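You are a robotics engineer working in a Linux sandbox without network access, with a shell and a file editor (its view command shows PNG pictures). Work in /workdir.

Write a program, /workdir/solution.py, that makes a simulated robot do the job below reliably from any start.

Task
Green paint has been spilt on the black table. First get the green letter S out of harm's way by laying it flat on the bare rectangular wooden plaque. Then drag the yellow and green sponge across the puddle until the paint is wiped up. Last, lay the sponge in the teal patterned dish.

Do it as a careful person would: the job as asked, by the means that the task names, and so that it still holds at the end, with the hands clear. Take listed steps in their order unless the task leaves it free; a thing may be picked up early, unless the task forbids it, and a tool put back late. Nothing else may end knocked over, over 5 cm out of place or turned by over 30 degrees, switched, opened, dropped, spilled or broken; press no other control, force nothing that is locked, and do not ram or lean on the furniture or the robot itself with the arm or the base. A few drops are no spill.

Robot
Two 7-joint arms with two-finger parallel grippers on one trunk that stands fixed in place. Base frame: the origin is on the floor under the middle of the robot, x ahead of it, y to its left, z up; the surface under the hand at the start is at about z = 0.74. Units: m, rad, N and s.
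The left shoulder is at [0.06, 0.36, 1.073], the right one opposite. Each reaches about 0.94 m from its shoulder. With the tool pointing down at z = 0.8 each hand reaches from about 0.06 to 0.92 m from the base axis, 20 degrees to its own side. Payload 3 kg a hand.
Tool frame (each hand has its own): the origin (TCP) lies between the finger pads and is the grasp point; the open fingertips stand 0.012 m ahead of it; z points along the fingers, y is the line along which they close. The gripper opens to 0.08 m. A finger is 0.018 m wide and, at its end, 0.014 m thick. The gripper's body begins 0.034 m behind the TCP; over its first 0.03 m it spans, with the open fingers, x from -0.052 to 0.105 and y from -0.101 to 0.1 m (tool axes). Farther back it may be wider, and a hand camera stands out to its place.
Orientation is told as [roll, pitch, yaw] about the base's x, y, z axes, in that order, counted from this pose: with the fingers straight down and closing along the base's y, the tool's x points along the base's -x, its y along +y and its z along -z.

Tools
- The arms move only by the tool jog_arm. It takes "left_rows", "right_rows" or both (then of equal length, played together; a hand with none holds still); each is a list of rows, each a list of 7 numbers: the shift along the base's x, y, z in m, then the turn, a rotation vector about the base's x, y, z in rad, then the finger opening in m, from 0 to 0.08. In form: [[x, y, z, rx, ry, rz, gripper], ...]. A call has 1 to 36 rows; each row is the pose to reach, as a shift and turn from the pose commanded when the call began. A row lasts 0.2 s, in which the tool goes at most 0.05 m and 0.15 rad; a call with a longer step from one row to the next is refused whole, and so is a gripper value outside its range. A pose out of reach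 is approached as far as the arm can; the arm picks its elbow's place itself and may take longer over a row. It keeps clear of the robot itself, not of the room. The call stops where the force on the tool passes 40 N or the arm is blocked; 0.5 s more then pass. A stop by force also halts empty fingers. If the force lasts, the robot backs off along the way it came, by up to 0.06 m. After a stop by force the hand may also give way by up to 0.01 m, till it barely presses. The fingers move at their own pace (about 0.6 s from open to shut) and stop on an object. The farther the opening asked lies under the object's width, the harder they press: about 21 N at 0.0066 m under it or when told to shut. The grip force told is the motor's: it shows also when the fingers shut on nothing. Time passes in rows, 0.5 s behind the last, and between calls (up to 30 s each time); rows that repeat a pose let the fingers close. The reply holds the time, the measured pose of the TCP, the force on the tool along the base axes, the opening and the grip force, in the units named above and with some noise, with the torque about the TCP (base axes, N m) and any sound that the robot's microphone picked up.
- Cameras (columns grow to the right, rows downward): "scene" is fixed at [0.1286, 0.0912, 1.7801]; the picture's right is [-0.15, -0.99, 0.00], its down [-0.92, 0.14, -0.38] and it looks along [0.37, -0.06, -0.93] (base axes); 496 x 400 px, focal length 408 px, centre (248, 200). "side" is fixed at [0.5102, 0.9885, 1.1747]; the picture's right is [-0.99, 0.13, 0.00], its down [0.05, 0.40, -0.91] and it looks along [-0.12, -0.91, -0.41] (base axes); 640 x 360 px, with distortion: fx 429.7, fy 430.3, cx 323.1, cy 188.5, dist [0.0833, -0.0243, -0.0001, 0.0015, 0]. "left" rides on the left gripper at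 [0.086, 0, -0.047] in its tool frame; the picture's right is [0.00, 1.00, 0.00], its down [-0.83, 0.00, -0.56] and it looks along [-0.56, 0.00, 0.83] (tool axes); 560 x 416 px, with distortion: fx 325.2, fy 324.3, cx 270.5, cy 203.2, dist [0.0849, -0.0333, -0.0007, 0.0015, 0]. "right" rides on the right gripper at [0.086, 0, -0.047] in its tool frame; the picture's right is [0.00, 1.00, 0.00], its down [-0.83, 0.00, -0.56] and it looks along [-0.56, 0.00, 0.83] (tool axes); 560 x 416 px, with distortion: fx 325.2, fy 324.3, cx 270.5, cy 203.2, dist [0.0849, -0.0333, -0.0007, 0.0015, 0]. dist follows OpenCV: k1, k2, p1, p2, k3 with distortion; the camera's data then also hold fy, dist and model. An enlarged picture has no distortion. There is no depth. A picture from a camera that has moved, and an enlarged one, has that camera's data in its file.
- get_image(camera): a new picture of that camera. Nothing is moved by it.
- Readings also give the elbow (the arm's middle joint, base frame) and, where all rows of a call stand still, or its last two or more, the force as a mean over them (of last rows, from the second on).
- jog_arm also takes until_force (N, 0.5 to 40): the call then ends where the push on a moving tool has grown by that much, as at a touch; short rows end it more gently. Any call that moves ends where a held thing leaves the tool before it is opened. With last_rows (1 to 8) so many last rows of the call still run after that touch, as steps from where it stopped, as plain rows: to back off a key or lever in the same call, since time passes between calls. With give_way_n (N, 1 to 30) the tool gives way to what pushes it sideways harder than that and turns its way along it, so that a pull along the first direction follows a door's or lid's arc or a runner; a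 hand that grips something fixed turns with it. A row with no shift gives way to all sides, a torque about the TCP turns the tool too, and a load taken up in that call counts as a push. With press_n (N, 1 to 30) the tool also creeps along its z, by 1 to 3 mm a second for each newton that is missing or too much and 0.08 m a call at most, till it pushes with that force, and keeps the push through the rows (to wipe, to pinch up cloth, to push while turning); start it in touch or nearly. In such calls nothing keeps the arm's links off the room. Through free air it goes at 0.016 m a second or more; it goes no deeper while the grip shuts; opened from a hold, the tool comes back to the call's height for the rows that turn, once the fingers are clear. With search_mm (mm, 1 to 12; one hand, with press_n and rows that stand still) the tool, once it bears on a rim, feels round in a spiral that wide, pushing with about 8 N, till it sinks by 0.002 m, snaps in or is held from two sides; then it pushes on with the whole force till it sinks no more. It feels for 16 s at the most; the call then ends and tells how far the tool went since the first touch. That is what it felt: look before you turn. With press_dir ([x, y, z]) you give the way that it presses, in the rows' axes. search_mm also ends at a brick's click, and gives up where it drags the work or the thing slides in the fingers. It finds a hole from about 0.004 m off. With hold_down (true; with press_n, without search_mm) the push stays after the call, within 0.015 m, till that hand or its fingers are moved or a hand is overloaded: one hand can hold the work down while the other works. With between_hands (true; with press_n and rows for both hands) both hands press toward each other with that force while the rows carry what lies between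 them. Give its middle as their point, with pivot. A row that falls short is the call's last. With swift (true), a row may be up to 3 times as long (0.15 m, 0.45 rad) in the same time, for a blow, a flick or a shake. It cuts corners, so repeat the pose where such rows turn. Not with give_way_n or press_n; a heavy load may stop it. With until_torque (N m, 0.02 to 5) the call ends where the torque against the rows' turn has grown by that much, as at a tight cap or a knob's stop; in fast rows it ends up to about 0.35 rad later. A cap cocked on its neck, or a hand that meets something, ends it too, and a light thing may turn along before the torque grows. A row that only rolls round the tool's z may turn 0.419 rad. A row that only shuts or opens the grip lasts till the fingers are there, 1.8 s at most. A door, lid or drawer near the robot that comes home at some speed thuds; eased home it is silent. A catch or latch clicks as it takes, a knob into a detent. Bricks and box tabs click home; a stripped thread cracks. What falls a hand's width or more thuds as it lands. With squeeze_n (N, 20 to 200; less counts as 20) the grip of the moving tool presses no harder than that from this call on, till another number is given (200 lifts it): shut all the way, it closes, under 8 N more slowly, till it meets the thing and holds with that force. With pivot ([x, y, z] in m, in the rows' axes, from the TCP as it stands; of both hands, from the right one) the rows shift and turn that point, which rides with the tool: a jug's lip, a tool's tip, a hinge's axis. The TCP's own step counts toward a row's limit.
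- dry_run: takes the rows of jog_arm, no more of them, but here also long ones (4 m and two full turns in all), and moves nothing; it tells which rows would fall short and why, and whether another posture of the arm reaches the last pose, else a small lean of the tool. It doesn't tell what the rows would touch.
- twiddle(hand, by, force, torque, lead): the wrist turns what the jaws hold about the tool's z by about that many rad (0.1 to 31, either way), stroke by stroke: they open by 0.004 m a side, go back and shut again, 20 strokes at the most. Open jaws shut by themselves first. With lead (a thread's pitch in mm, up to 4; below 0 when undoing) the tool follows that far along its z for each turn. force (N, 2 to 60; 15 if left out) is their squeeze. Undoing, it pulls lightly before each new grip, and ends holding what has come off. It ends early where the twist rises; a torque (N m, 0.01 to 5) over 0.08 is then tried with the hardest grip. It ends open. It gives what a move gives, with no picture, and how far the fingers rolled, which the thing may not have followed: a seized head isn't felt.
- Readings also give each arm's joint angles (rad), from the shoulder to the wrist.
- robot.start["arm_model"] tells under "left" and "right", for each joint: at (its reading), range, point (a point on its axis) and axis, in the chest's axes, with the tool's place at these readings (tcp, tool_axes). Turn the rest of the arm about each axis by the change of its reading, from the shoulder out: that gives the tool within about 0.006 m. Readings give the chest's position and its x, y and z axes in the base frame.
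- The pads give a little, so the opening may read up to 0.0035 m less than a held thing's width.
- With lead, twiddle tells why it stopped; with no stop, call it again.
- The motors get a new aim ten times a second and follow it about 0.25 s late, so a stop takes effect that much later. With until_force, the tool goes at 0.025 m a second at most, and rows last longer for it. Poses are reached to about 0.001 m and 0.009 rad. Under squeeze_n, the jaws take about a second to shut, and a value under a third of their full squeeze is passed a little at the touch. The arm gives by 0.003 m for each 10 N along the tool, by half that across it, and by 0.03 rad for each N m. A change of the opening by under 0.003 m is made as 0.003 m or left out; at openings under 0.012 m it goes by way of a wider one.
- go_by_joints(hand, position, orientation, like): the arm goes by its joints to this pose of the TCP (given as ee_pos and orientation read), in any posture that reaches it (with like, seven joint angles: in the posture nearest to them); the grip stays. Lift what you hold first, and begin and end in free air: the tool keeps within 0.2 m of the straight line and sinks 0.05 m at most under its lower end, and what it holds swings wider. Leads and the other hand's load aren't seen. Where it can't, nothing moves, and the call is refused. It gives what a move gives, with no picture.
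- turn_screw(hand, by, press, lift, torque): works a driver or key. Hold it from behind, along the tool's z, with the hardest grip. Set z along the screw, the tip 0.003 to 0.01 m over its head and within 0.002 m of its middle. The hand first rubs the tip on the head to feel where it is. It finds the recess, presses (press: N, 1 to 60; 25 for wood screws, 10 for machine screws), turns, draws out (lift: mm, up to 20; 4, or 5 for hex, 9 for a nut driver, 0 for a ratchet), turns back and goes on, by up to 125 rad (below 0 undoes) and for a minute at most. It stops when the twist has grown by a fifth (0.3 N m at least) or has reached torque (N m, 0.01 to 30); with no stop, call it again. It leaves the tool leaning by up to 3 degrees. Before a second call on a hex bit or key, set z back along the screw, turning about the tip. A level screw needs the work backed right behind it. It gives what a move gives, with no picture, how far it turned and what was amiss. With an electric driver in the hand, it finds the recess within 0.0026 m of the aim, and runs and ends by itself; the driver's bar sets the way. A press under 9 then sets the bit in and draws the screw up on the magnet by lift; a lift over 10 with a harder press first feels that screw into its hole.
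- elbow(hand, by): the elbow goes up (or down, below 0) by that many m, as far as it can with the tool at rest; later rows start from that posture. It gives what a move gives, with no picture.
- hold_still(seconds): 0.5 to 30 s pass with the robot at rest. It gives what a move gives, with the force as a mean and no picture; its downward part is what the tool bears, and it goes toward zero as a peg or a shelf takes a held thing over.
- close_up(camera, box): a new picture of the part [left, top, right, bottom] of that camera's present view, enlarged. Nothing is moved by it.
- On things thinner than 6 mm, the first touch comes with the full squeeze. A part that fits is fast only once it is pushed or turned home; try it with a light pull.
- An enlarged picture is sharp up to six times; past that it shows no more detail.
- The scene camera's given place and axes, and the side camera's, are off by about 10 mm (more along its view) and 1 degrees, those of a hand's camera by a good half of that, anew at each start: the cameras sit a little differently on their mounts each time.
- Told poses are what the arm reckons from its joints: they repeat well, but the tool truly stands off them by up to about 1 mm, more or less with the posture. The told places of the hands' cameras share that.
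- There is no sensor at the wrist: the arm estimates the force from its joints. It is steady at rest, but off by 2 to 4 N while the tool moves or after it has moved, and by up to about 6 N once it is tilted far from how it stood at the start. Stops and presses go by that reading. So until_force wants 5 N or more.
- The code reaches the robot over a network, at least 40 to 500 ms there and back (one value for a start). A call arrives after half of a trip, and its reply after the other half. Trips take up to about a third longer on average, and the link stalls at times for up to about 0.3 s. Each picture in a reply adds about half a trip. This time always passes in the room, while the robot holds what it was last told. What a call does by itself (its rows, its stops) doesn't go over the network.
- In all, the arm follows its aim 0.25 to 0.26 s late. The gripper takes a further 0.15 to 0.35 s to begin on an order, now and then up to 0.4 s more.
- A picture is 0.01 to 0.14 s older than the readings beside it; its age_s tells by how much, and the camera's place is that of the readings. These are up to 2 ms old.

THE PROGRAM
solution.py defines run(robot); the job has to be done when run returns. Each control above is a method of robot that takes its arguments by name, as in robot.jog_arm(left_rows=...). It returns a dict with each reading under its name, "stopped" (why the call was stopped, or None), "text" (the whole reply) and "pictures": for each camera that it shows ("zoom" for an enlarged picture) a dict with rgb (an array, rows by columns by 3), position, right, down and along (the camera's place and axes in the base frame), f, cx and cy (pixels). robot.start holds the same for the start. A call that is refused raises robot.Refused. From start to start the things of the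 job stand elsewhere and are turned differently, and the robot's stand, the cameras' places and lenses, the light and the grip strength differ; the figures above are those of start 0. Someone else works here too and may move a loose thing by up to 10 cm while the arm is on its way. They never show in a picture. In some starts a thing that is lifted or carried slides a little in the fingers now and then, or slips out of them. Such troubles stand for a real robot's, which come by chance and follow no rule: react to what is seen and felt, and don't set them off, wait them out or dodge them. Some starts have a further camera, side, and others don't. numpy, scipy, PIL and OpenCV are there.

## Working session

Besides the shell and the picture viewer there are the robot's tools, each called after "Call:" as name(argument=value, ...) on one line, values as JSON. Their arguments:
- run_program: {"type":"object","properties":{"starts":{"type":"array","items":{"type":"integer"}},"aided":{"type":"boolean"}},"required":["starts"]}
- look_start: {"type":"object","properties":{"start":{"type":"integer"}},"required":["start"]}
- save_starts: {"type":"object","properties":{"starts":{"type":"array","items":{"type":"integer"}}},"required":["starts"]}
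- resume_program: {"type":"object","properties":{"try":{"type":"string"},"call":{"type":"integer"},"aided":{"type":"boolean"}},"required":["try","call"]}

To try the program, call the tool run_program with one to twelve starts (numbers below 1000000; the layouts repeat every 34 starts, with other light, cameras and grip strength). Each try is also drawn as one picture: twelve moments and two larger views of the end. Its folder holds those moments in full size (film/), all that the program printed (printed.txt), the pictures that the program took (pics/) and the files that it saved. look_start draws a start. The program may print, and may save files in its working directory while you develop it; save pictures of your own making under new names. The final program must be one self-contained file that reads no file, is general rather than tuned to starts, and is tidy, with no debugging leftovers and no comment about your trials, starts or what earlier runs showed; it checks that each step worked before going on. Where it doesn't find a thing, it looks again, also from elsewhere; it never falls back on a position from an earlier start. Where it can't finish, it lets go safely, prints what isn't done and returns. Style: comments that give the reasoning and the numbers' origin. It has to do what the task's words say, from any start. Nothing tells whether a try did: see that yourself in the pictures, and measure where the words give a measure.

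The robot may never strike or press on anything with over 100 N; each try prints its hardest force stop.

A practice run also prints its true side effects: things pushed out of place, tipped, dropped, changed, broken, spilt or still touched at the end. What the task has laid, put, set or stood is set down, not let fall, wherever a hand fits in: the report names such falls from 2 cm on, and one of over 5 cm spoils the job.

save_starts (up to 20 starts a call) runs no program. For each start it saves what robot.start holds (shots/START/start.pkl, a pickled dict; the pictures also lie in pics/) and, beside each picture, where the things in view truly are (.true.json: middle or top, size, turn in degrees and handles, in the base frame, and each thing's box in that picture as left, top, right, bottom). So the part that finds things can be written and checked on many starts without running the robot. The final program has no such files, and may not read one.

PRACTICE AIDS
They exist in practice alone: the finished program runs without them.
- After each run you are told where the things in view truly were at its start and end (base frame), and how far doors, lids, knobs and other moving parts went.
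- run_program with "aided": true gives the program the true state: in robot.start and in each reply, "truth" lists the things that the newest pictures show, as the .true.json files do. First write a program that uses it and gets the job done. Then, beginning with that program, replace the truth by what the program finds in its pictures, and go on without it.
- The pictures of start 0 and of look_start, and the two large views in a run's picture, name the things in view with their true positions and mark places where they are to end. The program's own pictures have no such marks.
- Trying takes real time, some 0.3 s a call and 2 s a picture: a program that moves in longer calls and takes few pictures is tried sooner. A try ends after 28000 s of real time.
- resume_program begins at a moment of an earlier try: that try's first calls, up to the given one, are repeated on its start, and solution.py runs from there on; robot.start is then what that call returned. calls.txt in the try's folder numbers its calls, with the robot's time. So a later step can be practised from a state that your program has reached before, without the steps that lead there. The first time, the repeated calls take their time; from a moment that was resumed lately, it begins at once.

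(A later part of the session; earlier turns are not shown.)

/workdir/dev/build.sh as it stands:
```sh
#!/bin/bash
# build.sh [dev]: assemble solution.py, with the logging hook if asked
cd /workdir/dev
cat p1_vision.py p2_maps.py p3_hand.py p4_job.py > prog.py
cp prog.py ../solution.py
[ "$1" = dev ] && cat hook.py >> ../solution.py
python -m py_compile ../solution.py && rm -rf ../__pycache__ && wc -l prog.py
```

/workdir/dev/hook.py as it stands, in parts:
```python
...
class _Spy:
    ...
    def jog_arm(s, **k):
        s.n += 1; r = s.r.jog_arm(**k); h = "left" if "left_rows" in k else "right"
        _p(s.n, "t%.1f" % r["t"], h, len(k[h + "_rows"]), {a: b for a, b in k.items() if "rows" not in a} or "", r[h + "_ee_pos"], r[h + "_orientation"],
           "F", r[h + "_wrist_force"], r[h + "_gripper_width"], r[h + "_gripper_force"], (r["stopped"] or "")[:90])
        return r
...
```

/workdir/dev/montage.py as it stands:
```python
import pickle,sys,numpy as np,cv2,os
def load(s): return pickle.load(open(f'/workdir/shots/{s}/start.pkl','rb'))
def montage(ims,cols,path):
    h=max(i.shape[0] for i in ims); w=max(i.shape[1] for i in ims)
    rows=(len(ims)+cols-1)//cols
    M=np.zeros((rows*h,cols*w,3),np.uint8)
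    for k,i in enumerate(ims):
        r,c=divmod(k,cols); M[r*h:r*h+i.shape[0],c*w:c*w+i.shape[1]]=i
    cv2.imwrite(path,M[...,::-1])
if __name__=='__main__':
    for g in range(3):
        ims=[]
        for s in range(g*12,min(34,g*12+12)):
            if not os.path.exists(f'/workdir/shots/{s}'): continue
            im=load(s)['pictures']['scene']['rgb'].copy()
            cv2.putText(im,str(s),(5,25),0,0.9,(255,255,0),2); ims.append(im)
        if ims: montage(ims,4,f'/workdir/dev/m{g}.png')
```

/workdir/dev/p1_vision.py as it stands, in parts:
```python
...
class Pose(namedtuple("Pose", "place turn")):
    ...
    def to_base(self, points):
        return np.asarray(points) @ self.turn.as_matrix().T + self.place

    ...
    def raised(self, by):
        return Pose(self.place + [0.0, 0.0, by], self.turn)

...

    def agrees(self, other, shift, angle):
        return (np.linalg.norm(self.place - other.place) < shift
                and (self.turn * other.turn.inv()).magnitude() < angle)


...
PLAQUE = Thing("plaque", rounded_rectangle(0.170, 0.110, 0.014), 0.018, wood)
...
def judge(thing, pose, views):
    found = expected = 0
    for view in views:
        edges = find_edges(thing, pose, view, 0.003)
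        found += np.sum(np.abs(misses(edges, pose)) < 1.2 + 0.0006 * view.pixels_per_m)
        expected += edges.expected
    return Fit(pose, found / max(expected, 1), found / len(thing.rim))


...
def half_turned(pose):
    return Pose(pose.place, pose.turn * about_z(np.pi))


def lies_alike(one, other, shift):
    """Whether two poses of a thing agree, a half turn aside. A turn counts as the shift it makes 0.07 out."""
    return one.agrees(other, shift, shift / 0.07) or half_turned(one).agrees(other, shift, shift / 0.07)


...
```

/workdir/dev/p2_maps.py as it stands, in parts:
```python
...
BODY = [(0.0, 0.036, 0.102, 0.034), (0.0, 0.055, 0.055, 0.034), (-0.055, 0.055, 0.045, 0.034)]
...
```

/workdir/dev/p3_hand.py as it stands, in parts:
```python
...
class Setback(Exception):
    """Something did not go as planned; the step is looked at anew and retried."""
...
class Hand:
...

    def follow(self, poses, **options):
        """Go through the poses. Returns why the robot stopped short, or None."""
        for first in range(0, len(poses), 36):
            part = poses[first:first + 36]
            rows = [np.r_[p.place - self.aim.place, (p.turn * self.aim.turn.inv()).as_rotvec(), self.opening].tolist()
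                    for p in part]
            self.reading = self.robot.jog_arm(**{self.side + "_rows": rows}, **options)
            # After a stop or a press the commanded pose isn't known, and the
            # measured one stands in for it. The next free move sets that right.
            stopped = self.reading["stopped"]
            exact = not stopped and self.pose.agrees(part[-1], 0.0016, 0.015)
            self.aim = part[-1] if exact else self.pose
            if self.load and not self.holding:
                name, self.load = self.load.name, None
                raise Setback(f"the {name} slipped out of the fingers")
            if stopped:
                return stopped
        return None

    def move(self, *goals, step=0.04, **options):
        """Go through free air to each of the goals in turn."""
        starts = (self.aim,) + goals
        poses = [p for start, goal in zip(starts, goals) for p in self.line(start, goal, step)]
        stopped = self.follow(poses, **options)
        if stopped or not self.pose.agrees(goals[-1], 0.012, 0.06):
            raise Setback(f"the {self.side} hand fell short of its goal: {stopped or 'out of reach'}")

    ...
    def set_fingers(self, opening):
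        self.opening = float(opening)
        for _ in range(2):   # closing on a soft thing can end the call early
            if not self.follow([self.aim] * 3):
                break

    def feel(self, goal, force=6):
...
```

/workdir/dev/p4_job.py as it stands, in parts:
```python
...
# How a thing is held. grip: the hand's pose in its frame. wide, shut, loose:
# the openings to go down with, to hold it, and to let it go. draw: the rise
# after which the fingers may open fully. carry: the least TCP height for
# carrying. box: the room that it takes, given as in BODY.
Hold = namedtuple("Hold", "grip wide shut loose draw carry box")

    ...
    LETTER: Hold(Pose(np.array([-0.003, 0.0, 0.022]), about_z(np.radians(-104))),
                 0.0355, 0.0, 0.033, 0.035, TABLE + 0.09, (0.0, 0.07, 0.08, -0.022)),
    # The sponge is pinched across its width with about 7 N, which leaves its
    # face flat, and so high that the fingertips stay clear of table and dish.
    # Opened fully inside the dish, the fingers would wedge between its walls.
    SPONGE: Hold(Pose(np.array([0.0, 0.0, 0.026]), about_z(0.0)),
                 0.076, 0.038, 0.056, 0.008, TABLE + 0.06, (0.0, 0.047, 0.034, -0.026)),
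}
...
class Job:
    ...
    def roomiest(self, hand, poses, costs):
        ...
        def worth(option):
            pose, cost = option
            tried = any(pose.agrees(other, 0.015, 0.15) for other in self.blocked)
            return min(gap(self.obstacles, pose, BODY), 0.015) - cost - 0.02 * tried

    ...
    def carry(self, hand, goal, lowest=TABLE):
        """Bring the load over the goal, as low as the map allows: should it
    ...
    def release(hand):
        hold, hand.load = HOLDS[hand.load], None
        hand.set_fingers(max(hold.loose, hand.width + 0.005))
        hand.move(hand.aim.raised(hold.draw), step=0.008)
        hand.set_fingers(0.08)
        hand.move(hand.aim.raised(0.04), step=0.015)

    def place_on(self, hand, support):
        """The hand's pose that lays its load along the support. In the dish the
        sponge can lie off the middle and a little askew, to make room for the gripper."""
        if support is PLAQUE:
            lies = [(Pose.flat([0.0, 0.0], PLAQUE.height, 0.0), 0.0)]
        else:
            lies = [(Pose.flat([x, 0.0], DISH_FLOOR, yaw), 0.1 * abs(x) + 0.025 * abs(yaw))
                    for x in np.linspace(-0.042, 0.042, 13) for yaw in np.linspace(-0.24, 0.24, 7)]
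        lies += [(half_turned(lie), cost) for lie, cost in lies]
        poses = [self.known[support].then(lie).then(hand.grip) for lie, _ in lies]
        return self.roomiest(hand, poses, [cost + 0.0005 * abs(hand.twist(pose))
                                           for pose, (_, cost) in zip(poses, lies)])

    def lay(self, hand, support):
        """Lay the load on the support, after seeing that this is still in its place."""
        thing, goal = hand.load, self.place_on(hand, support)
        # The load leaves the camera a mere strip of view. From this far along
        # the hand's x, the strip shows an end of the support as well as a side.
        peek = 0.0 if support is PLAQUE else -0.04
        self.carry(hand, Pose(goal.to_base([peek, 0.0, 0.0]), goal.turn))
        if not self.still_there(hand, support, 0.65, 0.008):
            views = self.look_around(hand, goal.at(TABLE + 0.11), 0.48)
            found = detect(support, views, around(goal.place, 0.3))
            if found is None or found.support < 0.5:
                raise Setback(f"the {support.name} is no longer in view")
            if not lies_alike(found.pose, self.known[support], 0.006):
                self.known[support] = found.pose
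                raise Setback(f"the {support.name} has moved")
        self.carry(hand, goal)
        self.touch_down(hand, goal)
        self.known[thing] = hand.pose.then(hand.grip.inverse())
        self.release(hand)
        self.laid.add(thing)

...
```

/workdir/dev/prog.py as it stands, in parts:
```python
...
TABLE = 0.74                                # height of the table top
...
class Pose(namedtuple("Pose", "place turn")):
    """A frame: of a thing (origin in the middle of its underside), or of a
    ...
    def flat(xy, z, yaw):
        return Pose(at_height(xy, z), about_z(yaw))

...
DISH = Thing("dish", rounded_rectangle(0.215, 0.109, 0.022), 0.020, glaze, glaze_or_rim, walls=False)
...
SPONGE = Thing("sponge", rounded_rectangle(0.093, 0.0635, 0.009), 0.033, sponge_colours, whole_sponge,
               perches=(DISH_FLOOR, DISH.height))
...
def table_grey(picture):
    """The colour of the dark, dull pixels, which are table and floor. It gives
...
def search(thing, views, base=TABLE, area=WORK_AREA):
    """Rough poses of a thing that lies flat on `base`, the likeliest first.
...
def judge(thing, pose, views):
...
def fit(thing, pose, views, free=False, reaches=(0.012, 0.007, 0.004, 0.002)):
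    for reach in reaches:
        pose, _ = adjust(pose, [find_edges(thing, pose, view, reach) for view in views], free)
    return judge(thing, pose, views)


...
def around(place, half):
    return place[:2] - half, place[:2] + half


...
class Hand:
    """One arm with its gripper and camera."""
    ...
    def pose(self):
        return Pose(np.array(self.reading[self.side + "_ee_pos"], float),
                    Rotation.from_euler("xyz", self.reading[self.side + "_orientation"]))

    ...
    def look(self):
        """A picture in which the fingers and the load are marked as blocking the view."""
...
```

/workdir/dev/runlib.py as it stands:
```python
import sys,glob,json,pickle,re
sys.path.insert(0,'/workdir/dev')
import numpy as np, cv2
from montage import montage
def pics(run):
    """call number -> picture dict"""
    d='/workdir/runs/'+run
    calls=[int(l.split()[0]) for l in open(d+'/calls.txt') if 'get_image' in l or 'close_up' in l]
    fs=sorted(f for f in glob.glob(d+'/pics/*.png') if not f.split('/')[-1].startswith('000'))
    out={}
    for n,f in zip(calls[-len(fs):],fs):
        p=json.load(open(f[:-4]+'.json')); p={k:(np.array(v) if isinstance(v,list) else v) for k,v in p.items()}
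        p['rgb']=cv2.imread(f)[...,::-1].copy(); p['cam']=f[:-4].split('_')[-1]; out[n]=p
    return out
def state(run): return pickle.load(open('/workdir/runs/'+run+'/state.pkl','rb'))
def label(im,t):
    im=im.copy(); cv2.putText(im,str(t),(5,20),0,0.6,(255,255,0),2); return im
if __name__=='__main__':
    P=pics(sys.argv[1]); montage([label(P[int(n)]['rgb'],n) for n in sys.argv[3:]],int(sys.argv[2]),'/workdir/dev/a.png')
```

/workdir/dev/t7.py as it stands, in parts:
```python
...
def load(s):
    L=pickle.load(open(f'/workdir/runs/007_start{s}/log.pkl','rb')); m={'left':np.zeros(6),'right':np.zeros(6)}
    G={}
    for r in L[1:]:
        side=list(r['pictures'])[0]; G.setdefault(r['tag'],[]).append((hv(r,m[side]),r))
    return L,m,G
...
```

```bash
cd /workdir/runs; sed -n '/pick . right sponge/,$p' 011_start5/dev_log.txt | cut -c1-190 | head -60; echo ......; sed -n '/roomiest . right list/,$p' 011_start1/dev_log.txt | cut -c1-190 | grep -v "TRUTH\|right 8 " | head -50
```

```text
   pick . right sponge -> None
   plan_stroke . arr(2462, 3) -> [P(0.4451 0.0948 0.7660 y45.0 t0.0), P(0.5836 -0.0438 0.7660 y45.0 t0.0), arr(2462,)]
75 t150.9 right 13  [0.4449, 0.0946, 0.8005] [-0.005, 0.0, 0.78] F [1.1, -1.4, 1.3] 0.0392 6.5 
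76 t154.6 right 16 {'until_force': 6} [0.4453, 0.0958, 0.765] [-0.003, -0.004, 0.787] F [1.0, -1.1, 3.8] 0.0386 7.5 stopped in row 15 (right hand): the force on the tool changed by as much a
   feel right P(0.4451 0.0948 0.7540 y45.0 t0.0) -> 0.0111
   touch_down . right P(0.4451 0.0948 0.7660 y45.0 t0.0) -> None
77 t155.9 right 33 {'press_n': 6} [0.4541, 0.0866, 0.7652] [0.005, -0.002, 0.782] F [-0.3, -2.0, 3.8] 0.0395 7.1 stopped in row 4 (right hand): the held thing left the tool; the commanded po
78 t157.2 right 3  [0.4537, 0.0864, 0.7996] [0.005, -0.002, 0.782] F [0.5, -1.2, -1.3] 0.0395 6.9 
   plan_stroke . arr(2462, 3) -> [P(0.4451 0.0948 0.7660 y45.0 t0.0), P(0.5836 -0.0438 0.7660 y45.0 t0.0), arr(2462,)]
79 t158.4 right 3  [0.4446, 0.095, 0.7991] [0.005, -0.002, 0.782] F [0.6, -2.2, 0.1] 0.0395 6.3 
80 t162.1 right 16 {'until_force': 6} [0.4456, 0.0958, 0.765] [0.0, 0.002, 0.782] F [1.4, -1.2, 4.3] 0.037 8.8 stopped in row 15 (right hand): the force on the tool changed by as much as was
   feel right P(0.4451 0.0948 0.7540 y45.0 t0.0) -> 0.0111
   touch_down . right P(0.4451 0.0948 0.7660 y45.0 t0.0) -> None
81 t169.3 right 33 {'press_n': 6} [0.5819, -0.0421, 0.7616] [0.005, -0.003, 0.787] F [-0.6, -0.1, 7.0] 0.0389 7.8 
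82 t175.1 right 26 {'press_n': 6} [0.4761, 0.064, 0.762] [-0.009, 0.0, 0.784] F [3.8, -3.7, 5.0] 0.0386 8.4 
83 t176.8 right 3  [0.4745, 0.0639, 0.7976] [-0.007, 0.002, 0.786] F [0.4, -1.6, -0.2] 0.0392 6.6 
   plan_stroke . arr(534, 3) -> [P(0.4639 0.0561 0.7660 y90.0 t0.0), P(0.6059 0.0561 0.7660 y90.0 t0.0), arr(534,)]
84 t179.9 right 12  [0.4637, 0.0562, 0.8] [0.0, 0.003, 1.566] F [0.4, -1.2, 0.1] 0.0392 7.2 
85 t183.5 right 16 {'until_force': 6} [0.4648, 0.0572, 0.7657] [-0.002, 0.0, 1.574] F [0.8, -2.2, 3.1] 0.037 8.2 stopped in row 15 (right hand): the force on the tool changed by as much as w
   feel right P(0.4639 0.0561 0.7540 y90.0 t0.0) -> 0.0118
   touch_down . right P(0.4639 0.0561 0.7660 y90.0 t0.0) -> None
86 t189.0 right 24 {'press_n': 6} [0.6037, 0.0562, 0.7618] [0.009, -0.004, 1.569] F [-2.6, -0.2, 7.6] 0.0386 8.6 
87 t193.0 right 17 {'press_n': 6} [0.5071, 0.0552, 0.7621] [-0.007, 0.002, 1.571] F [5.1, -0.2, 6.1] 0.0386 7.6 
88 t194.9 right 3  [0.5055, 0.0551, 0.7971] [-0.004, 0.005, 1.572] F [0.6, -0.6, -0.9] 0.0308 9.9 stopped in row 3 (right hand): the held thing left the tool; the commanded pose is now the
89 t196.2 right 1  [0.5056, 0.0552, 0.7999] [-0.004, 0.005, 1.572] F [0.5, -0.9, -0.3] 0.0364 8.0 
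   plan_stroke . arr(534, 3) -> [P(0.4639 0.0561 0.7660 y90.0 t0.0), P(0.6059 0.0561 0.7660 y90.0 t0.0), arr(534,)]
90 t197.7 right 4  [0.464, 0.0564, 0.7999] [0.002, 0.002, 1.571] F [1.6, -2.1, 0.2] 0.0392 6.8 
91 t201.1 right 16 {'until_force': 6} [0.4646, 0.0567, 0.7672] [0.0, -0.001, 1.571] F [-0.3, -1.8, 2.3] 0.0386 7.9 stopped in row 14 (right hand): the force on the tool changed by as much as
   feel right P(0.4639 0.0561 0.7540 y90.0 t0.0) -> 0.0132
   touch_down . right P(0.4639 0.0561 0.7660 y90.0 t0.0) -> None
92 t206.5 right 24 {'press_n': 6} [0.6041, 0.0565, 0.7623] [0.001, -0.001, 1.571] F [-1.1, -2.1, 6.2] 0.0386 7.8 
93 t210.5 right 17 {'press_n': 6} [0.5072, 0.0553, 0.7622] [-0.005, -0.002, 1.569] F [3.7, -2.3, 5.3] 0.0386 7.9 
94 t212.2 right 3  [0.5044, 0.0548, 0.7974] [-0.002, -0.002, 1.569] F [1.3, -1.2, -0.8] 0.0392 7.1 
   plan_stroke . arr(90, 3) -> [P(0.4817 -0.0670 0.7660 y165.0 t0.0), P(0.5127 0.0485 0.7660 y165.0 t0.0), arr(90,)]
95 t216.5 right 18  [0.4825, -0.0669, 0.8003] [0.002, 0.0, 2.878] F [1.0, -0.4, -0.2] 0.0392 6.4 
96 t219.9 right 16 {'until_force': 6} [0.4823, -0.066, 0.7678] [0.0, 0.009, 2.887] F [0.4, -1.0, 1.8] 0.0384 7.2 stopped in row 14 (right hand): the force on the tool changed by as much as w
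   feel right P(0.4817 -0.0670 0.7540 y165.0 t0.0) -> 0.0139
   touch_down . right P(0.4817 -0.0670 0.7660 y165.0 t0.0) -> None
97 t220.8 right 20 {'press_n': 6} [0.4827, -0.0659, 0.7681] [0.0, 0.007, 2.887] F [2.7, -1.8, 2.8] 0.0395 6.4 stopped in row 2 (right hand): the held thing left the tool; the commanded pose 
98 t222.1 right 3  [0.4825, -0.0663, 0.8003] [0.0, 0.009, 2.887] F [0.9, -1.0, 0.9] 0.0386 6.5 
   plan_stroke . arr(90, 3) -> [P(0.4817 -0.0670 0.7660 y165.0 t0.0), P(0.5127 0.0485 0.7660 y165.0 t0.0), arr(90,)]
99 t223.4 right 3  [0.4816, -0.0669, 0.7997] [0.002, 0.0, 2.878] F [0.7, -0.6, 0.5] 0.0386 6.7 
100 t227.0 right 16 {'until_force': 6} [0.4823, -0.0664, 0.7652] [0.0, 0.002, 2.876] F [0.9, -1.7, 4.5] 0.0386 8.2 stopped in row 14 (right hand): the held thing left the tool; the commanded
   feel right P(0.4817 -0.0670 0.7540 y165.0 t0.0) -> 0.0112
   touch_down . right P(0.4817 -0.0670 0.7660 y165.0 t0.0) -> None
101 t227.9 right 20 {'press_n': 6} [0.4829, -0.0649, 0.7662] [0.0, 0.002, 2.876] F [1.0, -1.0, 2.9] 0.0395 7.1 stopped in row 2 (right hand): the held thing left the tool; the commanded pose
102 t229.1 right 3  [0.4829, -0.0649, 0.7989] [0.0, 0.002, 2.876] F [2.1, -1.9, 0.4] 0.0395 6.4 
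   plan_stroke . arr(90, 3) -> [P(0.4817 -0.0670 0.7660 y165.0 t0.0), P(0.5127 0.0485 0.7660 y165.0 t0.0), arr(90,)]
103 t230.4 right 3  [0.4816, -0.0668, 0.7997] [0.0, 0.002, 2.876] F [2.5, -1.2, 0.4] 0.0395 6.5 
104 t233.8 right 16 {'until_force': 6} [0.4821, -0.0668, 0.7669] [0.0, 0.002, 2.876] F [0.8, -2.1, 3.6] 0.0367 8.2 stopped in row 14 (right hand): the force on the tool changed by as much as
   feel right P(0.4817 -0.0670 0.7540 y165.0 t0.0) -> 0.0129
   touch_down . right P(0.4817 -0.0670 0.7660 y165.0 t0.0) -> None
105 t238.4 right 20 {'press_n': 6} [0.5126, 0.0478, 0.7623] [0.002, 0.0, 2.883] F [0.6, -3.4, 5.7] 0.0386 7.6 
106 t239.8 right 14 {'press_n': 6} [0.5082, 0.0361, 0.7637] [-0.011, 0.003, 2.887] F [1.9, -1.6, 3.1] 0.0395 7.2 stopped in row 5 (right hand): the held thing left the tool; the commanded po
107 t241.0 right 3  [0.5078, 0.035, 0.7978] [-0.013, 0.005, 2.889] F [1.9, -1.3, -1.5] 0.0311 9.6 stopped in row 3 (right hand): the held thing left the tool; the commanded pose is now the
108 t242.3 right 1  [0.508, 0.035, 0.7996] [-0.013, 0.005, 2.889] F [1.7, -0.3, -0.1] 0.0384 6.4 
   plan_stroke . arr(90, 3) -> [P(0.4817 -0.0670 0.7660 y165.0 t0.0), P(0.5127 0.0485 0.7660 y165.0 t0.0), arr(90,)]
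109 t244.3 right 7  [0.4821, -0.0672, 0.8005] [-0.002, 0.004, 2.88] F [1.5, -2.5, 0.5] 0.0384 6.3 
110 t247.9 right 16 {'until_force': 6} [0.4827, -0.0668, 0.7664] [-0.002, 0.005, 2.88] F [0.6, 0.4, 2.1] 0.0395 7.1 stopped in row 15 (right hand): the force on the tool changed by as much a
   feel right P(0.4817 -0.0670 0.7540 y165.0 t0.0) -> 0.0124
......
   roomiest . right list182 list182 -> P(0.5109 -0.4297 0.7710 y71.0 t0.0)
118 t279.5 right 17  [0.4979, -0.4676, 0.8] [0.003, 0.001, 1.232] F [0.6, -1.2, 1.3] 0.0392 6.9 
119 picture right
   still? dish Fit(P(0.5148 -0.3879 0.7400 y84.8 t0.0) s0.00 e0.00) shift 0.0000
120 t285.6 right 27  [0.5114, -0.4293, 0.8997] [0.003, 0.001, 3.026] F [0.9, -1.3, 0.9] 0.0392 6.2 
121 picture right
123 picture right
125 picture right
127 picture right
129 picture right
130 t297.3 right 10  [0.5119, -0.4293, 0.8506] [0.002, 0.002, 0.634] F [0.6, 0.1, 2.3] 0.0392 6.2 
131 picture right
133 picture right
135 picture right
137 picture right
138 t306.6 right 9  [0.5111, -0.4291, 0.8995] [0.0, 0.0, -1.282] F [0.5, 0.0, 1.8] 0.0392 6.8 
139 picture right
141 picture right
   lay . right dish RAISED the dish is no longer in view
   roomiest . right list182 list182 -> P(0.5109 -0.4297 0.7710 y71.0 t0.0)
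142 t317.4 right 36  [0.4987, -0.4666, 0.9002] [0.005, 0.004, 1.152] F [1.1, 1.7, 0.5] 0.0392 6.3 
143 t318.4 right 2  [0.4985, -0.4676, 0.9002] [0.005, 0.003, 1.238] F [0.8, 0.2, 1.2] 0.0392 5.6 
144 picture right
   still? dish Fit(P(0.5153 -0.3866 0.7400 y84.7 t0.0) s1.00 e0.21) shift 0.0013
146 t323.8 right 14 {'until_force': 6} [0.5124, -0.4294, 0.7701] [0.005, 0.003, 1.238] F [0.1, -0.5, 4.4] 0.0394 6.7 stopped in row 13 (right hand): the force on the tool changed by as much 
   feel right P(0.5109 -0.4297 0.7590 y71.0 t0.0) -> 0.0112
   touch_down . right P(0.5109 -0.4297 0.7710 y71.0 t0.0) -> None
147 t325.7 right 3  [0.5114, -0.4299, 0.7697] [0.005, 0.003, 1.238] F [0.5, 1.1, 3.5] 0.0562 3.0 
148 t326.8 right 2  [0.5112, -0.4299, 0.7768] [0.005, 0.003, 1.238] F [0.9, 0.4, -0.2] 0.0562 3.2 stopped in row 2 (right hand): the held thing left the tool; the commanded pose is now the
   release right RAISED the right hand fell short of its goal: stopped in row 2 (right hand): the held thing left the tool; the commanded pose is now the measured one
   lay . right dish RAISED the right hand fell short of its goal: stopped in row 2 (right hand): the held thing left the tool; the commanded pose is now the measured one
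149 t328.3 right 5  [0.5106, -0.4299, 0.8402] [0.005, 0.003, 1.238] F [0.4, 0.0, 0.4] 0.0562 2.9 
150 t329.9 right 3  [0.5113, -0.43, 0.8401] [0.005, 0.003, 1.238] F [-0.4, 0.0, 1.2] 0.0799 0.0 
151 t335.0 right 23  [0.3924, -0.3554, 1.0996] [0.0, -0.003, -0.26] F [-0.1, -0.3, 1.5] 0.0799 0.1 
152 picture right
153 t339.6 right 19  [0.4736, -0.4778, 1.0504] [0.0, -0.002, 1.136] F [-0.7, -0.2, 1.8] 0.0799 0.0 
154 picture right
   measure . right dish [ 0.5148 -0.3879  0.74  ] -> Fit(P(0.5150 -0.3879 0.7400 y84.8 t0.0) s0.99 e1.98)
155 t344.5 right 20  [0.4553, -0.4086, 0.9801] [-0.004, 0.002, -0.353] F [0.4, -0.6, 2.1] 0.0799 0.1 
156 picture right
157 t349.3 right 19  [0.5035, -0.4557, 0.9295] [-0.002, 0.0, 1.061] F [0.8, -0.6, 0.3] 0.0799 0.2 
158 picture right
   measure . right sponge [ 0.5123 -0.4294  0.7441] -> Fit(P(0.5141 -0.4272 0.7498 y72.1 t1.7) s0.76 e1.53)
   roomiest . right [P(0.5146 -0.4266 0.7758 y72.1 t1.7), P(0.5146 -0.4266 0.7758 y-107.9 t1.7)] [0.0006, 0.0025] -> P(0.5146 -0.4266 0.7758 y72.1 t1.7)
160 picture right
   still? sponge Fit(P(0.5144 -0.4271 0.7498 y71.2 t1.7) s0.62 e0.62) shift 0.0003
161 t354.4 right 1  [0.515, -0.4255, 0.8086] [0.011, 0.028, 1.259] F [0.4, 0.3, 0.3] 0.076 0.1 
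162 picture right
   still? sponge Fit(P(0.5148 -0.4275 0.7498 y70.8 t1.7) s0.47 e0.44) shift 0.0008
163 t357.3 right 11 {'until_force': 8} [0.5143, -0.4263, 0.7757] [0.009, 0.028, 1.259] F [0.4, 1.0, 1.3] 0.076 0.0 
```

```bash
cd /workdir/dev; cat > t_x.py <<'E'
from runlib import *
from prog import *
run='011_start1'; P=pics(run); st=state(run)
class R:
    start=pickle.load(open('/workdir/shots/0/start.pkl','rb'))
    def get_image(s,camera): return {'pictures':{camera:s.p}}
r=R(); h=Hand(r,'right'); h.mount[:]=st['right']; h.greys=[table_grey(P[n]) for n in P if P[n]['cam']=='right' and n<80]; h.load=SPONGE; h.reading=dict(right_gripper_width=.039)
V=[];ims=[]
for n in (119,121,123,125,127,129,131,133,135,137,139,141):
    r.p=P[n]; v=h.look(); V.append(v)
    im=(v.picture['rgb']*(.35+.65*v.usable[...,None])).astype(np.uint8)
    ims.append(cv2.resize(label(im,n),(420,312)))
montage(ims,4,'/workdir/dev/a.png')
pl=np.array([.511,-.43,.74])
for g in search(DISH,V[1:],TABLE,around(pl,.3)):
    f=fit(DISH,g,V[1:]); print(g.place,np.degrees(g.yaw),f.pose.place,np.degrees(f.pose.yaw),f.support,f.extent)
f=judge(DISH,Pose.flat([.515,-.388],TABLE,np.radians(84.8)),V[1:]); print(f.support,f.extent)
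E
python t_x.py
```

```text
[ 0.517 -0.385  0.74 ] 82.5 [ 0.51611752 -0.38732835  0.74      ] 84.35317445993657 0.4806070826306914 2.0357142857142856
[ 0.508 -0.424  0.74 ] 82.5 [ 0.51280909 -0.42148849  0.74      ] 84.38304440036406 0.2549019607843137 1.1142857142857143
[ 0.52  -0.343  0.74 ] 82.5 [ 0.52026987 -0.35051807  0.74      ] 84.03762801312143 0.34663865546218486 1.1785714285714286
0.31239388794567063 1.3142857142857143
```

View /workdir/dev/a.png

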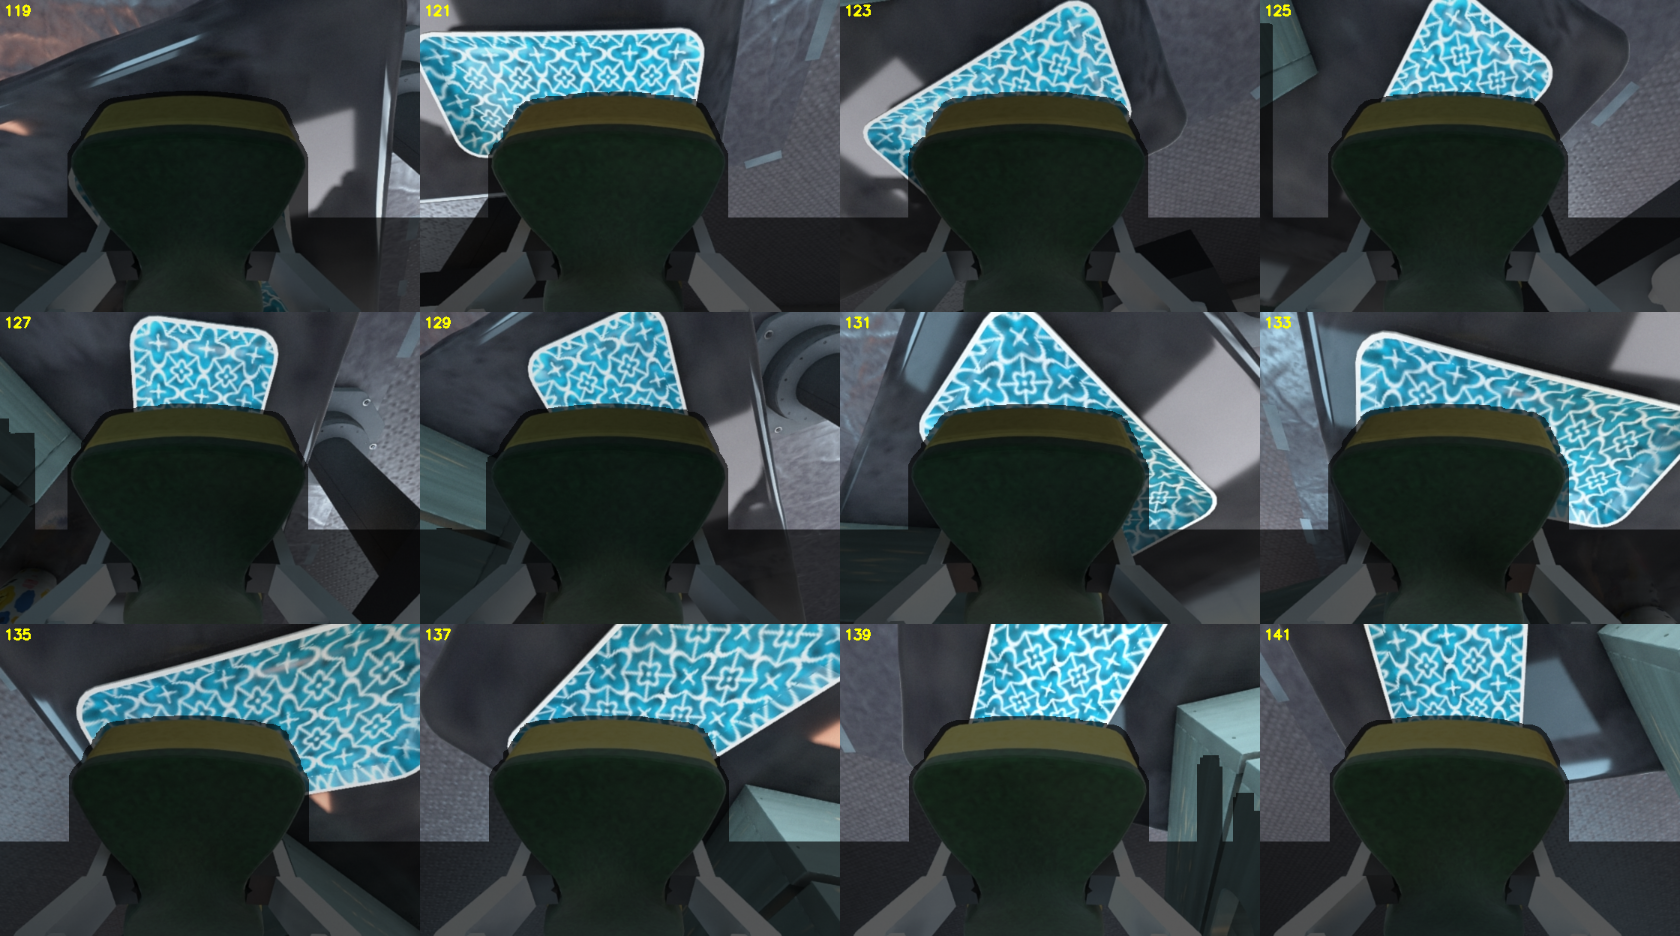

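```bash
cd /workdir/dev; python - <<'E'
p=open('p1_vision.py').read()
p=p.replace("< 1.2 + 0.0006 * view.pixels_per_m","< 1.0 + 0.001 * view.pixels_per_m")
open('p1_vision.py','w').write(p)

p=open('p3_hand.py').read()
old=p[p.index("    def follow("):p.index("    def move(")]
new='''    def follow(self, poses, **options):
        """Go through the poses. Returns why the robot stopped short, or None."""
        patience = 20
        while poses:
            part, poses = poses[:36], poses[36:]
            rows = [np.r_[p.place - self.aim.place, (p.turn * self.aim.turn.inv()).as_rotvec(), self.opening].tolist()
                    for p in part]
            self.reading = self.robot.jog_arm(**{self.side + "_rows": rows}, **options)
            # After a stop or a press the commanded pose isn't known, and the
            # measured one stands in for it. The next free move sets that right.
            stopped = self.reading["stopped"]
            exact = not stopped and self.pose.agrees(part[-1], 0.0016, 0.015)
            self.aim = part[-1] if exact else self.pose
            if self.load and not self.holding:
                name, self.load = self.load.name, None
                raise Setback(f"the {name} slipped out of the fingers")
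            if stopped and "left the tool" in stopped and patience:
                # The grip says otherwise: the thing has only shifted or squashed. Go on from here.
                patience -= 1
                poses = part[np.argmin([p.distance(self.aim) for p in part]):] + poses
            elif stopped:
                return stopped
        return None

'''
p=p.replace(old,new)
p=p.replace('''        for _ in range(2):   # closing on a soft thing can end the call early
            if not self.follow([self.aim] * 3):
                break
''','''        self.follow([self.aim] * 3)
''')
open('p3_hand.py','w').write(p)

p=open('p1_vision.py').read()
p=p.replace('''    def agrees(self, other, shift, angle):
        return (np.linalg.norm(self.place - other.place) < shift
                and (self.turn * other.turn.inv()).magnitude() < angle)
''','''    def distance(self, other):
        """The shift between two poses, or what their turn makes 0.07 out if that is more."""
        return max(np.linalg.norm(self.place - other.place), 0.07 * (self.turn * other.turn.inv()).magnitude())
''')
p=p.replace('''    """Whether two poses of a thing agree, a half turn aside. A turn counts as the shift it makes 0.07 out."""
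    return one.agrees(other, shift, shift / 0.07) or half_turned(one).agrees(other, shift, shift / 0.07)
''','''    """Whether two poses of a thing agree, a half turn aside."""
    return min(one.distance(other), half_turned(one).distance(other)) < shift
''')
open('p1_vision.py','w').write(p)
p=open('p3_hand.py').read()
p=p.replace("self.pose.agrees(part[-1], 0.0016, 0.015)","self.pose.distance(part[-1]) < 0.0016")
p=p.replace("not self.pose.agrees(goals[-1], 0.012, 0.06)","self.pose.distance(goals[-1]) > 0.008")
open('p3_hand.py','w').write(p)

p=open('p4_job.py').read()
p=p.replace("pose.agrees(other, 0.015, 0.15)","pose.distance(other) < 0.012")
p=p.replace('''# the openings to go down with, to hold it, and to let it go. draw: the rise
# after which the fingers may open fully. carry: the least TCP height for
# carrying. box: the room that it takes, given as in BODY.
Hold = namedtuple("Hold", "grip wide shut loose draw carry box")''','''# the openings to go down with, to hold it, and to let it go. ease: the rise
# between touching down and letting go. carry: the least TCP height for
# carrying. box: the room that it takes, given as in BODY.
Hold = namedtuple("Hold", "grip wide shut loose ease carry box")''')
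p=p.replace("0.0355, 0.0, 0.033, 0.035, TABLE + 0.09","0.0355, 0.0, 0.033, 0.0, TABLE + 0.09")
p=p.replace("0.076, 0.038, 0.056, 0.008, TABLE + 0.06","0.076, 0.038, 0.068, 0.003, TABLE + 0.06")
p=p.replace("    # Opened fully inside the dish, the fingers would wedge between its walls.\n","    # Eased up by 3 mm they are over the dish's rim, and can't wedge in it as they open.\n")
old=p[p.index("        hand.set_fingers(max(hold.loose"):p.index("    def place_on(")]
new='''        hand.move(hand.aim.raised(hold.ease))
        hand.set_fingers(max(hold.loose, hand.width + 0.005))
        hand.move(hand.aim.raised(0.04), step=0.008)
        hand.set_fingers(0.08)

'''
p=p.replace(old,new)
p=p.replace('''        # The load leaves the camera a mere strip of view. From this far along
        # the hand's x, the strip shows an end of the support as well as a side.
        peek = 0.0 if support is PLAQUE else -0.04
        self.carry(hand, Pose(goal.to_base([peek, 0.0, 0.0]), goal.turn))
''','''        # The load leaves the camera a mere strip of view. From this far along the
        # hand's x off its middle, the strip shows the support's sides and an end.
        peek = 0.0 if support is PLAQUE else -0.04
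        self.carry(hand, Pose(self.known[support].place + goal.turn.apply([peek, 0.0, 0.0]), goal.turn))
''')
p=p.replace("found is None or found.support < 0.5:","found is None or found.support < 0.4:")
open('p4_job.py','w').write(p)
E
grep -n agrees *.py | grep "^p[1-4]"; ./build.sh dev; python t_x.py; python t7.py | grep " S (\|hover"; grep -h "still? \|measure" ../runs/011_start*/dev_log.txt | cut -c1-130 | sed 's/\[.*\]//' | sort | cut -c1-110
```

```text
1104 prog.py
[ 0.517 -0.385  0.74 ] 82.5 [ 0.51611752 -0.38732835  0.74      ] 84.35317445993657 0.5430016863406408 2.3
[ 0.508 -0.424  0.74 ] 82.5 [ 0.51280909 -0.42148849  0.74      ] 84.38304440036406 0.2875816993464052 1.2571428571428571
[ 0.52  -0.343  0.74 ] 82.5 [ 0.52026987 -0.35051807  0.74      ] 84.03762801312143 0.40756302521008403 1.3857142857142857
0.3769100169779287 1.5857142857142856
1 S (  0.6  -0.2 a= 0.1 s=0.82 e=2.34) [ 1.9  1.9  0.7 -2.1  0.2  7.4]
   hover (  2.3   0.3 a= 0.2 s=0.96 e=0.96) (  2.1   0.3 a= 0.2 s=0.97 e=0.97) free z 0.7417 tilt 0.6
3 S (  0.4   0.1 a= 0.3 s=0.82 e=2.36) [-1.6  3.   0.1 -4.   0.6 11.3]
   hover ( -0.9   1.9 a= 0.1 s=0.96 e=0.96) ( -1.2   1.9 a=-0.2 s=0.70 e=0.64) free z 0.7416 tilt 0.5
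6 S (  0.2   0.1 a= 0.7 s=0.80 e=2.27) [-7.9  5.5 -3.   3.6 -2.9  3.3]
   hover (  1.6  -1.6 a=-0.2 s=0.97 e=0.97) (  2.0  -1.8 a=-0.2 s=0.97 e=0.81) free z 0.7405 tilt 1.6
8 S (  1.0   0.4 a= 0.5 s=0.83 e=2.36) [ 5.8  2.2  2.   0.4  0.5 -3.9]
   hover ( -1.3   0.3 a= 0.2 s=0.95 e=0.95) ( -1.2   0.1 a=-0.2 s=0.94 e=0.85) free z 0.7409 tilt 0.3
10 S (  0.0   0.1 a= 0.8 s=0.83 e=2.39) [-0.1  5.4  1.9 -4.4  1.9  8.9]
   hover (  0.0   0.7 a=-0.9 s=0.95 e=0.95) (  0.6   0.9 a=-1.2 s=0.94 e=0.94) free z 0.7417 tilt 3.2
13 S ( -0.6  -0.4 a= 0.2 s=0.81 e=2.32) [-4.4 -0.8 -1.6 -1.6 -0.6 13.5]
   hover (  2.5  -1.4 a=-0.1 s=0.91 e=0.91) (  3.3  -1.2 a= 0.2 s=0.64 e=0.53) free z 0.7423 tilt 0.7
19 S (  0.6   0.8 a= 0.0 s=0.81 e=2.33) [ 1.5 -0.5  1.1  3.5  0.   0.9]
   hover ( -1.3  -0.9 a=-0.5 s=0.99 e=0.99) ( -1.0  -0.6 a=-0.9 s=0.92 e=0.85) free z 0.7406 tilt 3.0
20 S (  0.1  -0.0 a= 0.4 s=0.85 e=2.43) [-7.1  6.7  0.7 -0.7 -0.6 -2. ]
   hover (  1.4  -1.3 a= 0.3 s=0.97 e=0.97) (  1.6  -1.7 a= 0.5 s=0.97 e=0.95) free z 0.7420 tilt 1.6
29 S (  1.5   1.2 a= 0.1 s=0.84 e=2.41) [ 1.6 -3.5 -6.4  8.   2.  15.2]
   hover ( -0.7   0.5 a=-0.6 s=0.99 e=0.99) ( -0.2   0.2 a=-1.1 s=0.98 e=0.89) free z 0.7398 tilt 1.9
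   lay . right dish RAISED the right hand fell short of its goal: stopped in row 2 (right hand): the held thin
   measure . left letter S  -> Fit(P(0.4640 0.3385 0.7580 y89.2 t0.0) s0.93 e1.79)
   measure . left letter S  -> Fit(P(0.4643 0.3386 0.7580 y89.1 t0.0) s0.91 e1.74)
   measure . left letter S  -> Fit(P(0.4758 0.4221 0.7580 y109.3 t0.0) s0.93 e1.77)
   measure . left letter S  -> Fit(P(0.4759 0.4222 0.7580 y109.2 t0.0) s0.94 e1.79)
   measure . left letter S  -> Fit(P(0.4923 0.3969 0.7580 y73.1 t0.0) s0.88 e1.68)
   measure . left letter S  -> Fit(P(0.4924 0.3966 0.7580 y73.0 t0.0) s0.89 e1.71)
   measure . left letter S  -> Fit(P(0.5179 0.3185 0.7580 y30.1 t0.0) s0.89 e1.66)
   measure . left letter S  -> Fit(P(0.5179 0.3190 0.7580 y30.2 t0.0) s0.90 e1.68)
   measure . left letter S  -> Fit(P(0.6880 0.0239 0.7400 y0.4 t0.0) s0.85 e2.43)
   measure . left letter S  -> Fit(P(0.6884 0.0239 0.7400 y0.3 t0.0) s0.80 e2.31)
   measure . left letter S  -> Fit(P(0.6887 0.0239 0.7400 y0.3 t0.0) s0.84 e2.41)
   measure . left letter S  -> Fit(P(0.7382 -0.0261 0.7400 y0.5 t0.0) s0.80 e2.27)
   measure . left plaque  -> Fit(P(0.4652 0.3393 0.7400 y86.4 t0.0) s0.84 e1.68)
   measure . left plaque  -> Fit(P(0.4657 0.3391 0.7400 y86.4 t0.0) s0.80 e0.64)
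   measure . left plaque  -> Fit(P(0.4658 0.3389 0.7400 y86.4 t0.0) s0.80 e0.64)
   measure . left plaque  -> Fit(P(0.4777 0.4217 0.7400 y106.7 t0.0) s0.83 e1.66)
   measure . left plaque  -> Fit(P(0.4782 0.4212 0.7400 y106.7 t0.0) s0.77 e0.59)
   measure . left plaque  -> Fit(P(0.4784 0.4215 0.7400 y106.8 t0.0) s0.78 e0.59)
   measure . left plaque  -> Fit(P(0.4938 0.3958 0.7400 y70.8 t0.0) s0.79 e1.57)
   measure . left plaque  -> Fit(P(0.4944 0.3956 0.7400 y70.8 t0.0) s0.72 e0.58)
   measure . left plaque  -> Fit(P(0.4944 0.3958 0.7400 y70.9 t0.0) s0.69 e0.56)
   measure . left plaque  -> Fit(P(0.5190 0.3190 0.7400 y29.7 t0.0) s0.85 e1.69)
   measure . left plaque  -> Fit(P(0.5192 0.3185 0.7400 y29.7 t0.0) s0.76 e0.64)
   measure . left plaque  -> Fit(P(0.5194 0.3185 0.7400 y29.7 t0.0) s0.77 e0.62)
   measure . right dish  -> Fit(P(0.4463 -0.2864 0.7400 y88.8 t0.0) s0.88 e1.76)
   measure . right dish  -> Fit(P(0.4466 -0.2862 0.7400 y88.7 t0.0) s0.93 e2.78)
   measure . right dish  -> Fit(P(0.5148 -0.3879 0.7400 y84.8 t0.0) s0.99 e2.96)
   measure . right dish  -> Fit(P(0.5149 -0.3879 0.7400 y84.8 t0.0) s0.99 e1.97)
   measure . right dish  -> Fit(P(0.5150 -0.3879 0.7400 y84.8 t0.0) s0.99 e1.98)
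   measure . right dish  -> Fit(P(0.5424 -0.3720 0.7400 y86.4 t0.0) s1.00 e2.99)
   measure . right dish  -> Fit(P(0.5427 -0.3723 0.7400 y86.3 t0.0) s1.00 e1.99)
   measure . right dish  -> Fit(P(0.5483 -0.3531 0.7400 y77.7 t0.0) s0.93 e2.79)
   measure . right dish  -> Fit(P(0.5486 -0.3532 0.7400 y77.7 t0.0) s0.93 e1.86)
   measure . right sponge  -> Fit(P(0.4478 -0.2879 0.7450 y89.3 t0.0) s0.75 e1.51)
   measure . right sponge  -> Fit(P(0.4612 -0.1278 0.7400 y155.8 t0.0) s0.93 e1.86)
   measure . right sponge  -> Fit(P(0.4894 -0.0891 0.7400 y40.2 t0.0) s0.94 e1.87)
   measure . right sponge  -> Fit(P(0.4900 -0.1341 0.7400 y171.6 t0.0) s0.99 e1.99)
   measure . right sponge  -> Fit(P(0.5138 -0.1152 0.7400 y174.0 t0.0) s0.99 e1.98)
   measure . right sponge  -> Fit(P(0.5141 -0.4272 0.7498 y72.1 t1.7) s0.76 e1.53)
   measure . right sponge  -> Fit(P(0.5182 -0.3455 0.7499 y98.8 t2.3) s0.82 e1.64)
   measure . right sponge  -> Fit(P(0.5438 -0.3300 0.7497 y90.4 t3.0) s0.86 e1.72)
   measure . right sponge  -> Fit(P(0.5497 -0.3532 0.7450 y78.6 t0.0) s0.70 e1.40)
   release right RAISED the right hand fell short of its goal: stopped in row 2 (right hand): the held thing l
   still? dish Fit(P(0.4468 -0.2846 0.7400 y88.6 t0.0) s0.96 e0.31) shift 0.0016
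   still? dish Fit(P(0.5137 -0.3877 0.7400 y84.3 t0.0) s1.00 e0.22) shift 0.0013
   still? dish Fit(P(0.5148 -0.3879 0.7400 y84.8 t0.0) s0.00 e0.00) shift 0.0000
   still? dish Fit(P(0.5153 -0.3866 0.7400 y84.7 t0.0) s1.00 e0.21) shift 0.0013
   still? dish Fit(P(0.5425 -0.3720 0.7400 y86.3 t0.0) s1.00 e0.29) shift 0.0001
   still? dish Fit(P(0.5490 -0.3516 0.7400 y77.6 t0.0) s0.98 e0.30) shift 0.0017
   still? letter S Fit(P(0.6873 0.0241 0.7400 y0.4 t0.0) s0.75 e0.45) shift 0.0007
   still? letter S Fit(P(0.6877 0.0242 0.7400 y0.3 t0.0) s0.88 e0.66) shift 0.0004
   still? letter S Fit(P(0.6879 0.0239 0.7400 y0.2 t0.0) s0.67 e0.49) shift 0.0006
   still? letter S Fit(P(0.6881 0.0244 0.7400 y0.3 t0.0) s0.58 e0.30) shift 0.0006
   still? letter S Fit(P(0.6885 0.0240 0.7400 y0.2 t0.0) s0.82 e0.60) shift 0.0003
   still? letter S Fit(P(0.6887 0.0238 0.7400 y0.4 t0.0) s0.85 e0.47) shift 0.0001
   still? letter S Fit(P(0.7372 -0.0264 0.7400 y0.2 t0.0) s0.68 e0.34) shift 0.0010
   still? letter S Fit(P(0.7378 -0.0259 0.7400 y0.2 t0.0) s0.62 e0.44) shift 0.0005
   still? plaque Fit(P(0.4656 0.3368 0.7400 y86.3 t0.0) s0.74 e0.18) shift 0.0026
   still? plaque Fit(P(0.4790 0.4190 0.7400 y106.6 t0.0) s0.76 e0.21) shift 0.0030
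   still? plaque Fit(P(0.4931 0.3923 0.7400 y70.8 t0.0) s0.79 e0.24) shift 0.0036
   still? plaque Fit(P(0.5175 0.3169 0.7400 y29.6 t0.0) s0.75 e0.21) shift 0.0025
   still? sponge Fit(P(0.4573 -0.1277 0.7400 y155.8 t0.0) s0.85 e0.74) shift 0.0038
   still? sponge Fit(P(0.4576 -0.1275 0.7400 y155.6 t0.0) s0.94 e0.94) shift 0.0035
   still? sponge Fit(P(0.4909 -0.1356 0.7400 y171.1 t0.0) s0.71 e0.58) shift 0.0017
   still? sponge Fit(P(0.4911 -0.0883 0.7400 y40.3 t0.0) s0.92 e0.86) shift 0.0019
   still? sponge Fit(P(0.4911 -0.0886 0.7400 y40.0 t0.0) s0.94 e0.94) shift 0.0018
   still? sponge Fit(P(0.4911 -0.1355 0.7400 y171.1 t0.0) s0.98 e0.94) shift 0.0018
   still? sponge Fit(P(0.5141 -0.1159 0.7400 y174.1 t0.0) s0.98 e0.92) shift 0.0008
   still? sponge Fit(P(0.5143 -0.1158 0.7400 y173.7 t0.0) s0.99 e0.99) shift 0.0008
   still? sponge Fit(P(0.5144 -0.4271 0.7498 y71.2 t1.7) s0.62 e0.62) shift 0.0003
   still? sponge Fit(P(0.5148 -0.4275 0.7498 y70.8 t1.7) s0.47 e0.44) shift 0.0008
```

```bash
cd /workdir/dev; ls ../runs/011_start20/film; grep -n "picture right" ../runs/011_start20/dev_log.txt | tail -5; grep -n "picture left" ../runs/011_start20/dev_log.txt | tail -11 | head -7
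```

```text
00_0s.png
01_14s.png
02_40s.png
03_58s.png
04_80s.png
05_103s.png
06_135s.png
07_167s.png
08_199s.png
09_236s.png
10_286s.png
11_329s.png
165:115 picture right
182:126 picture right
185:128 picture right
188:130 picture right
190:132 picture right
73:50 picture left
132:92 picture left
135:94 picture left
137:96 picture left
151:106 picture left
154:108 picture left
157:110 picture left
```

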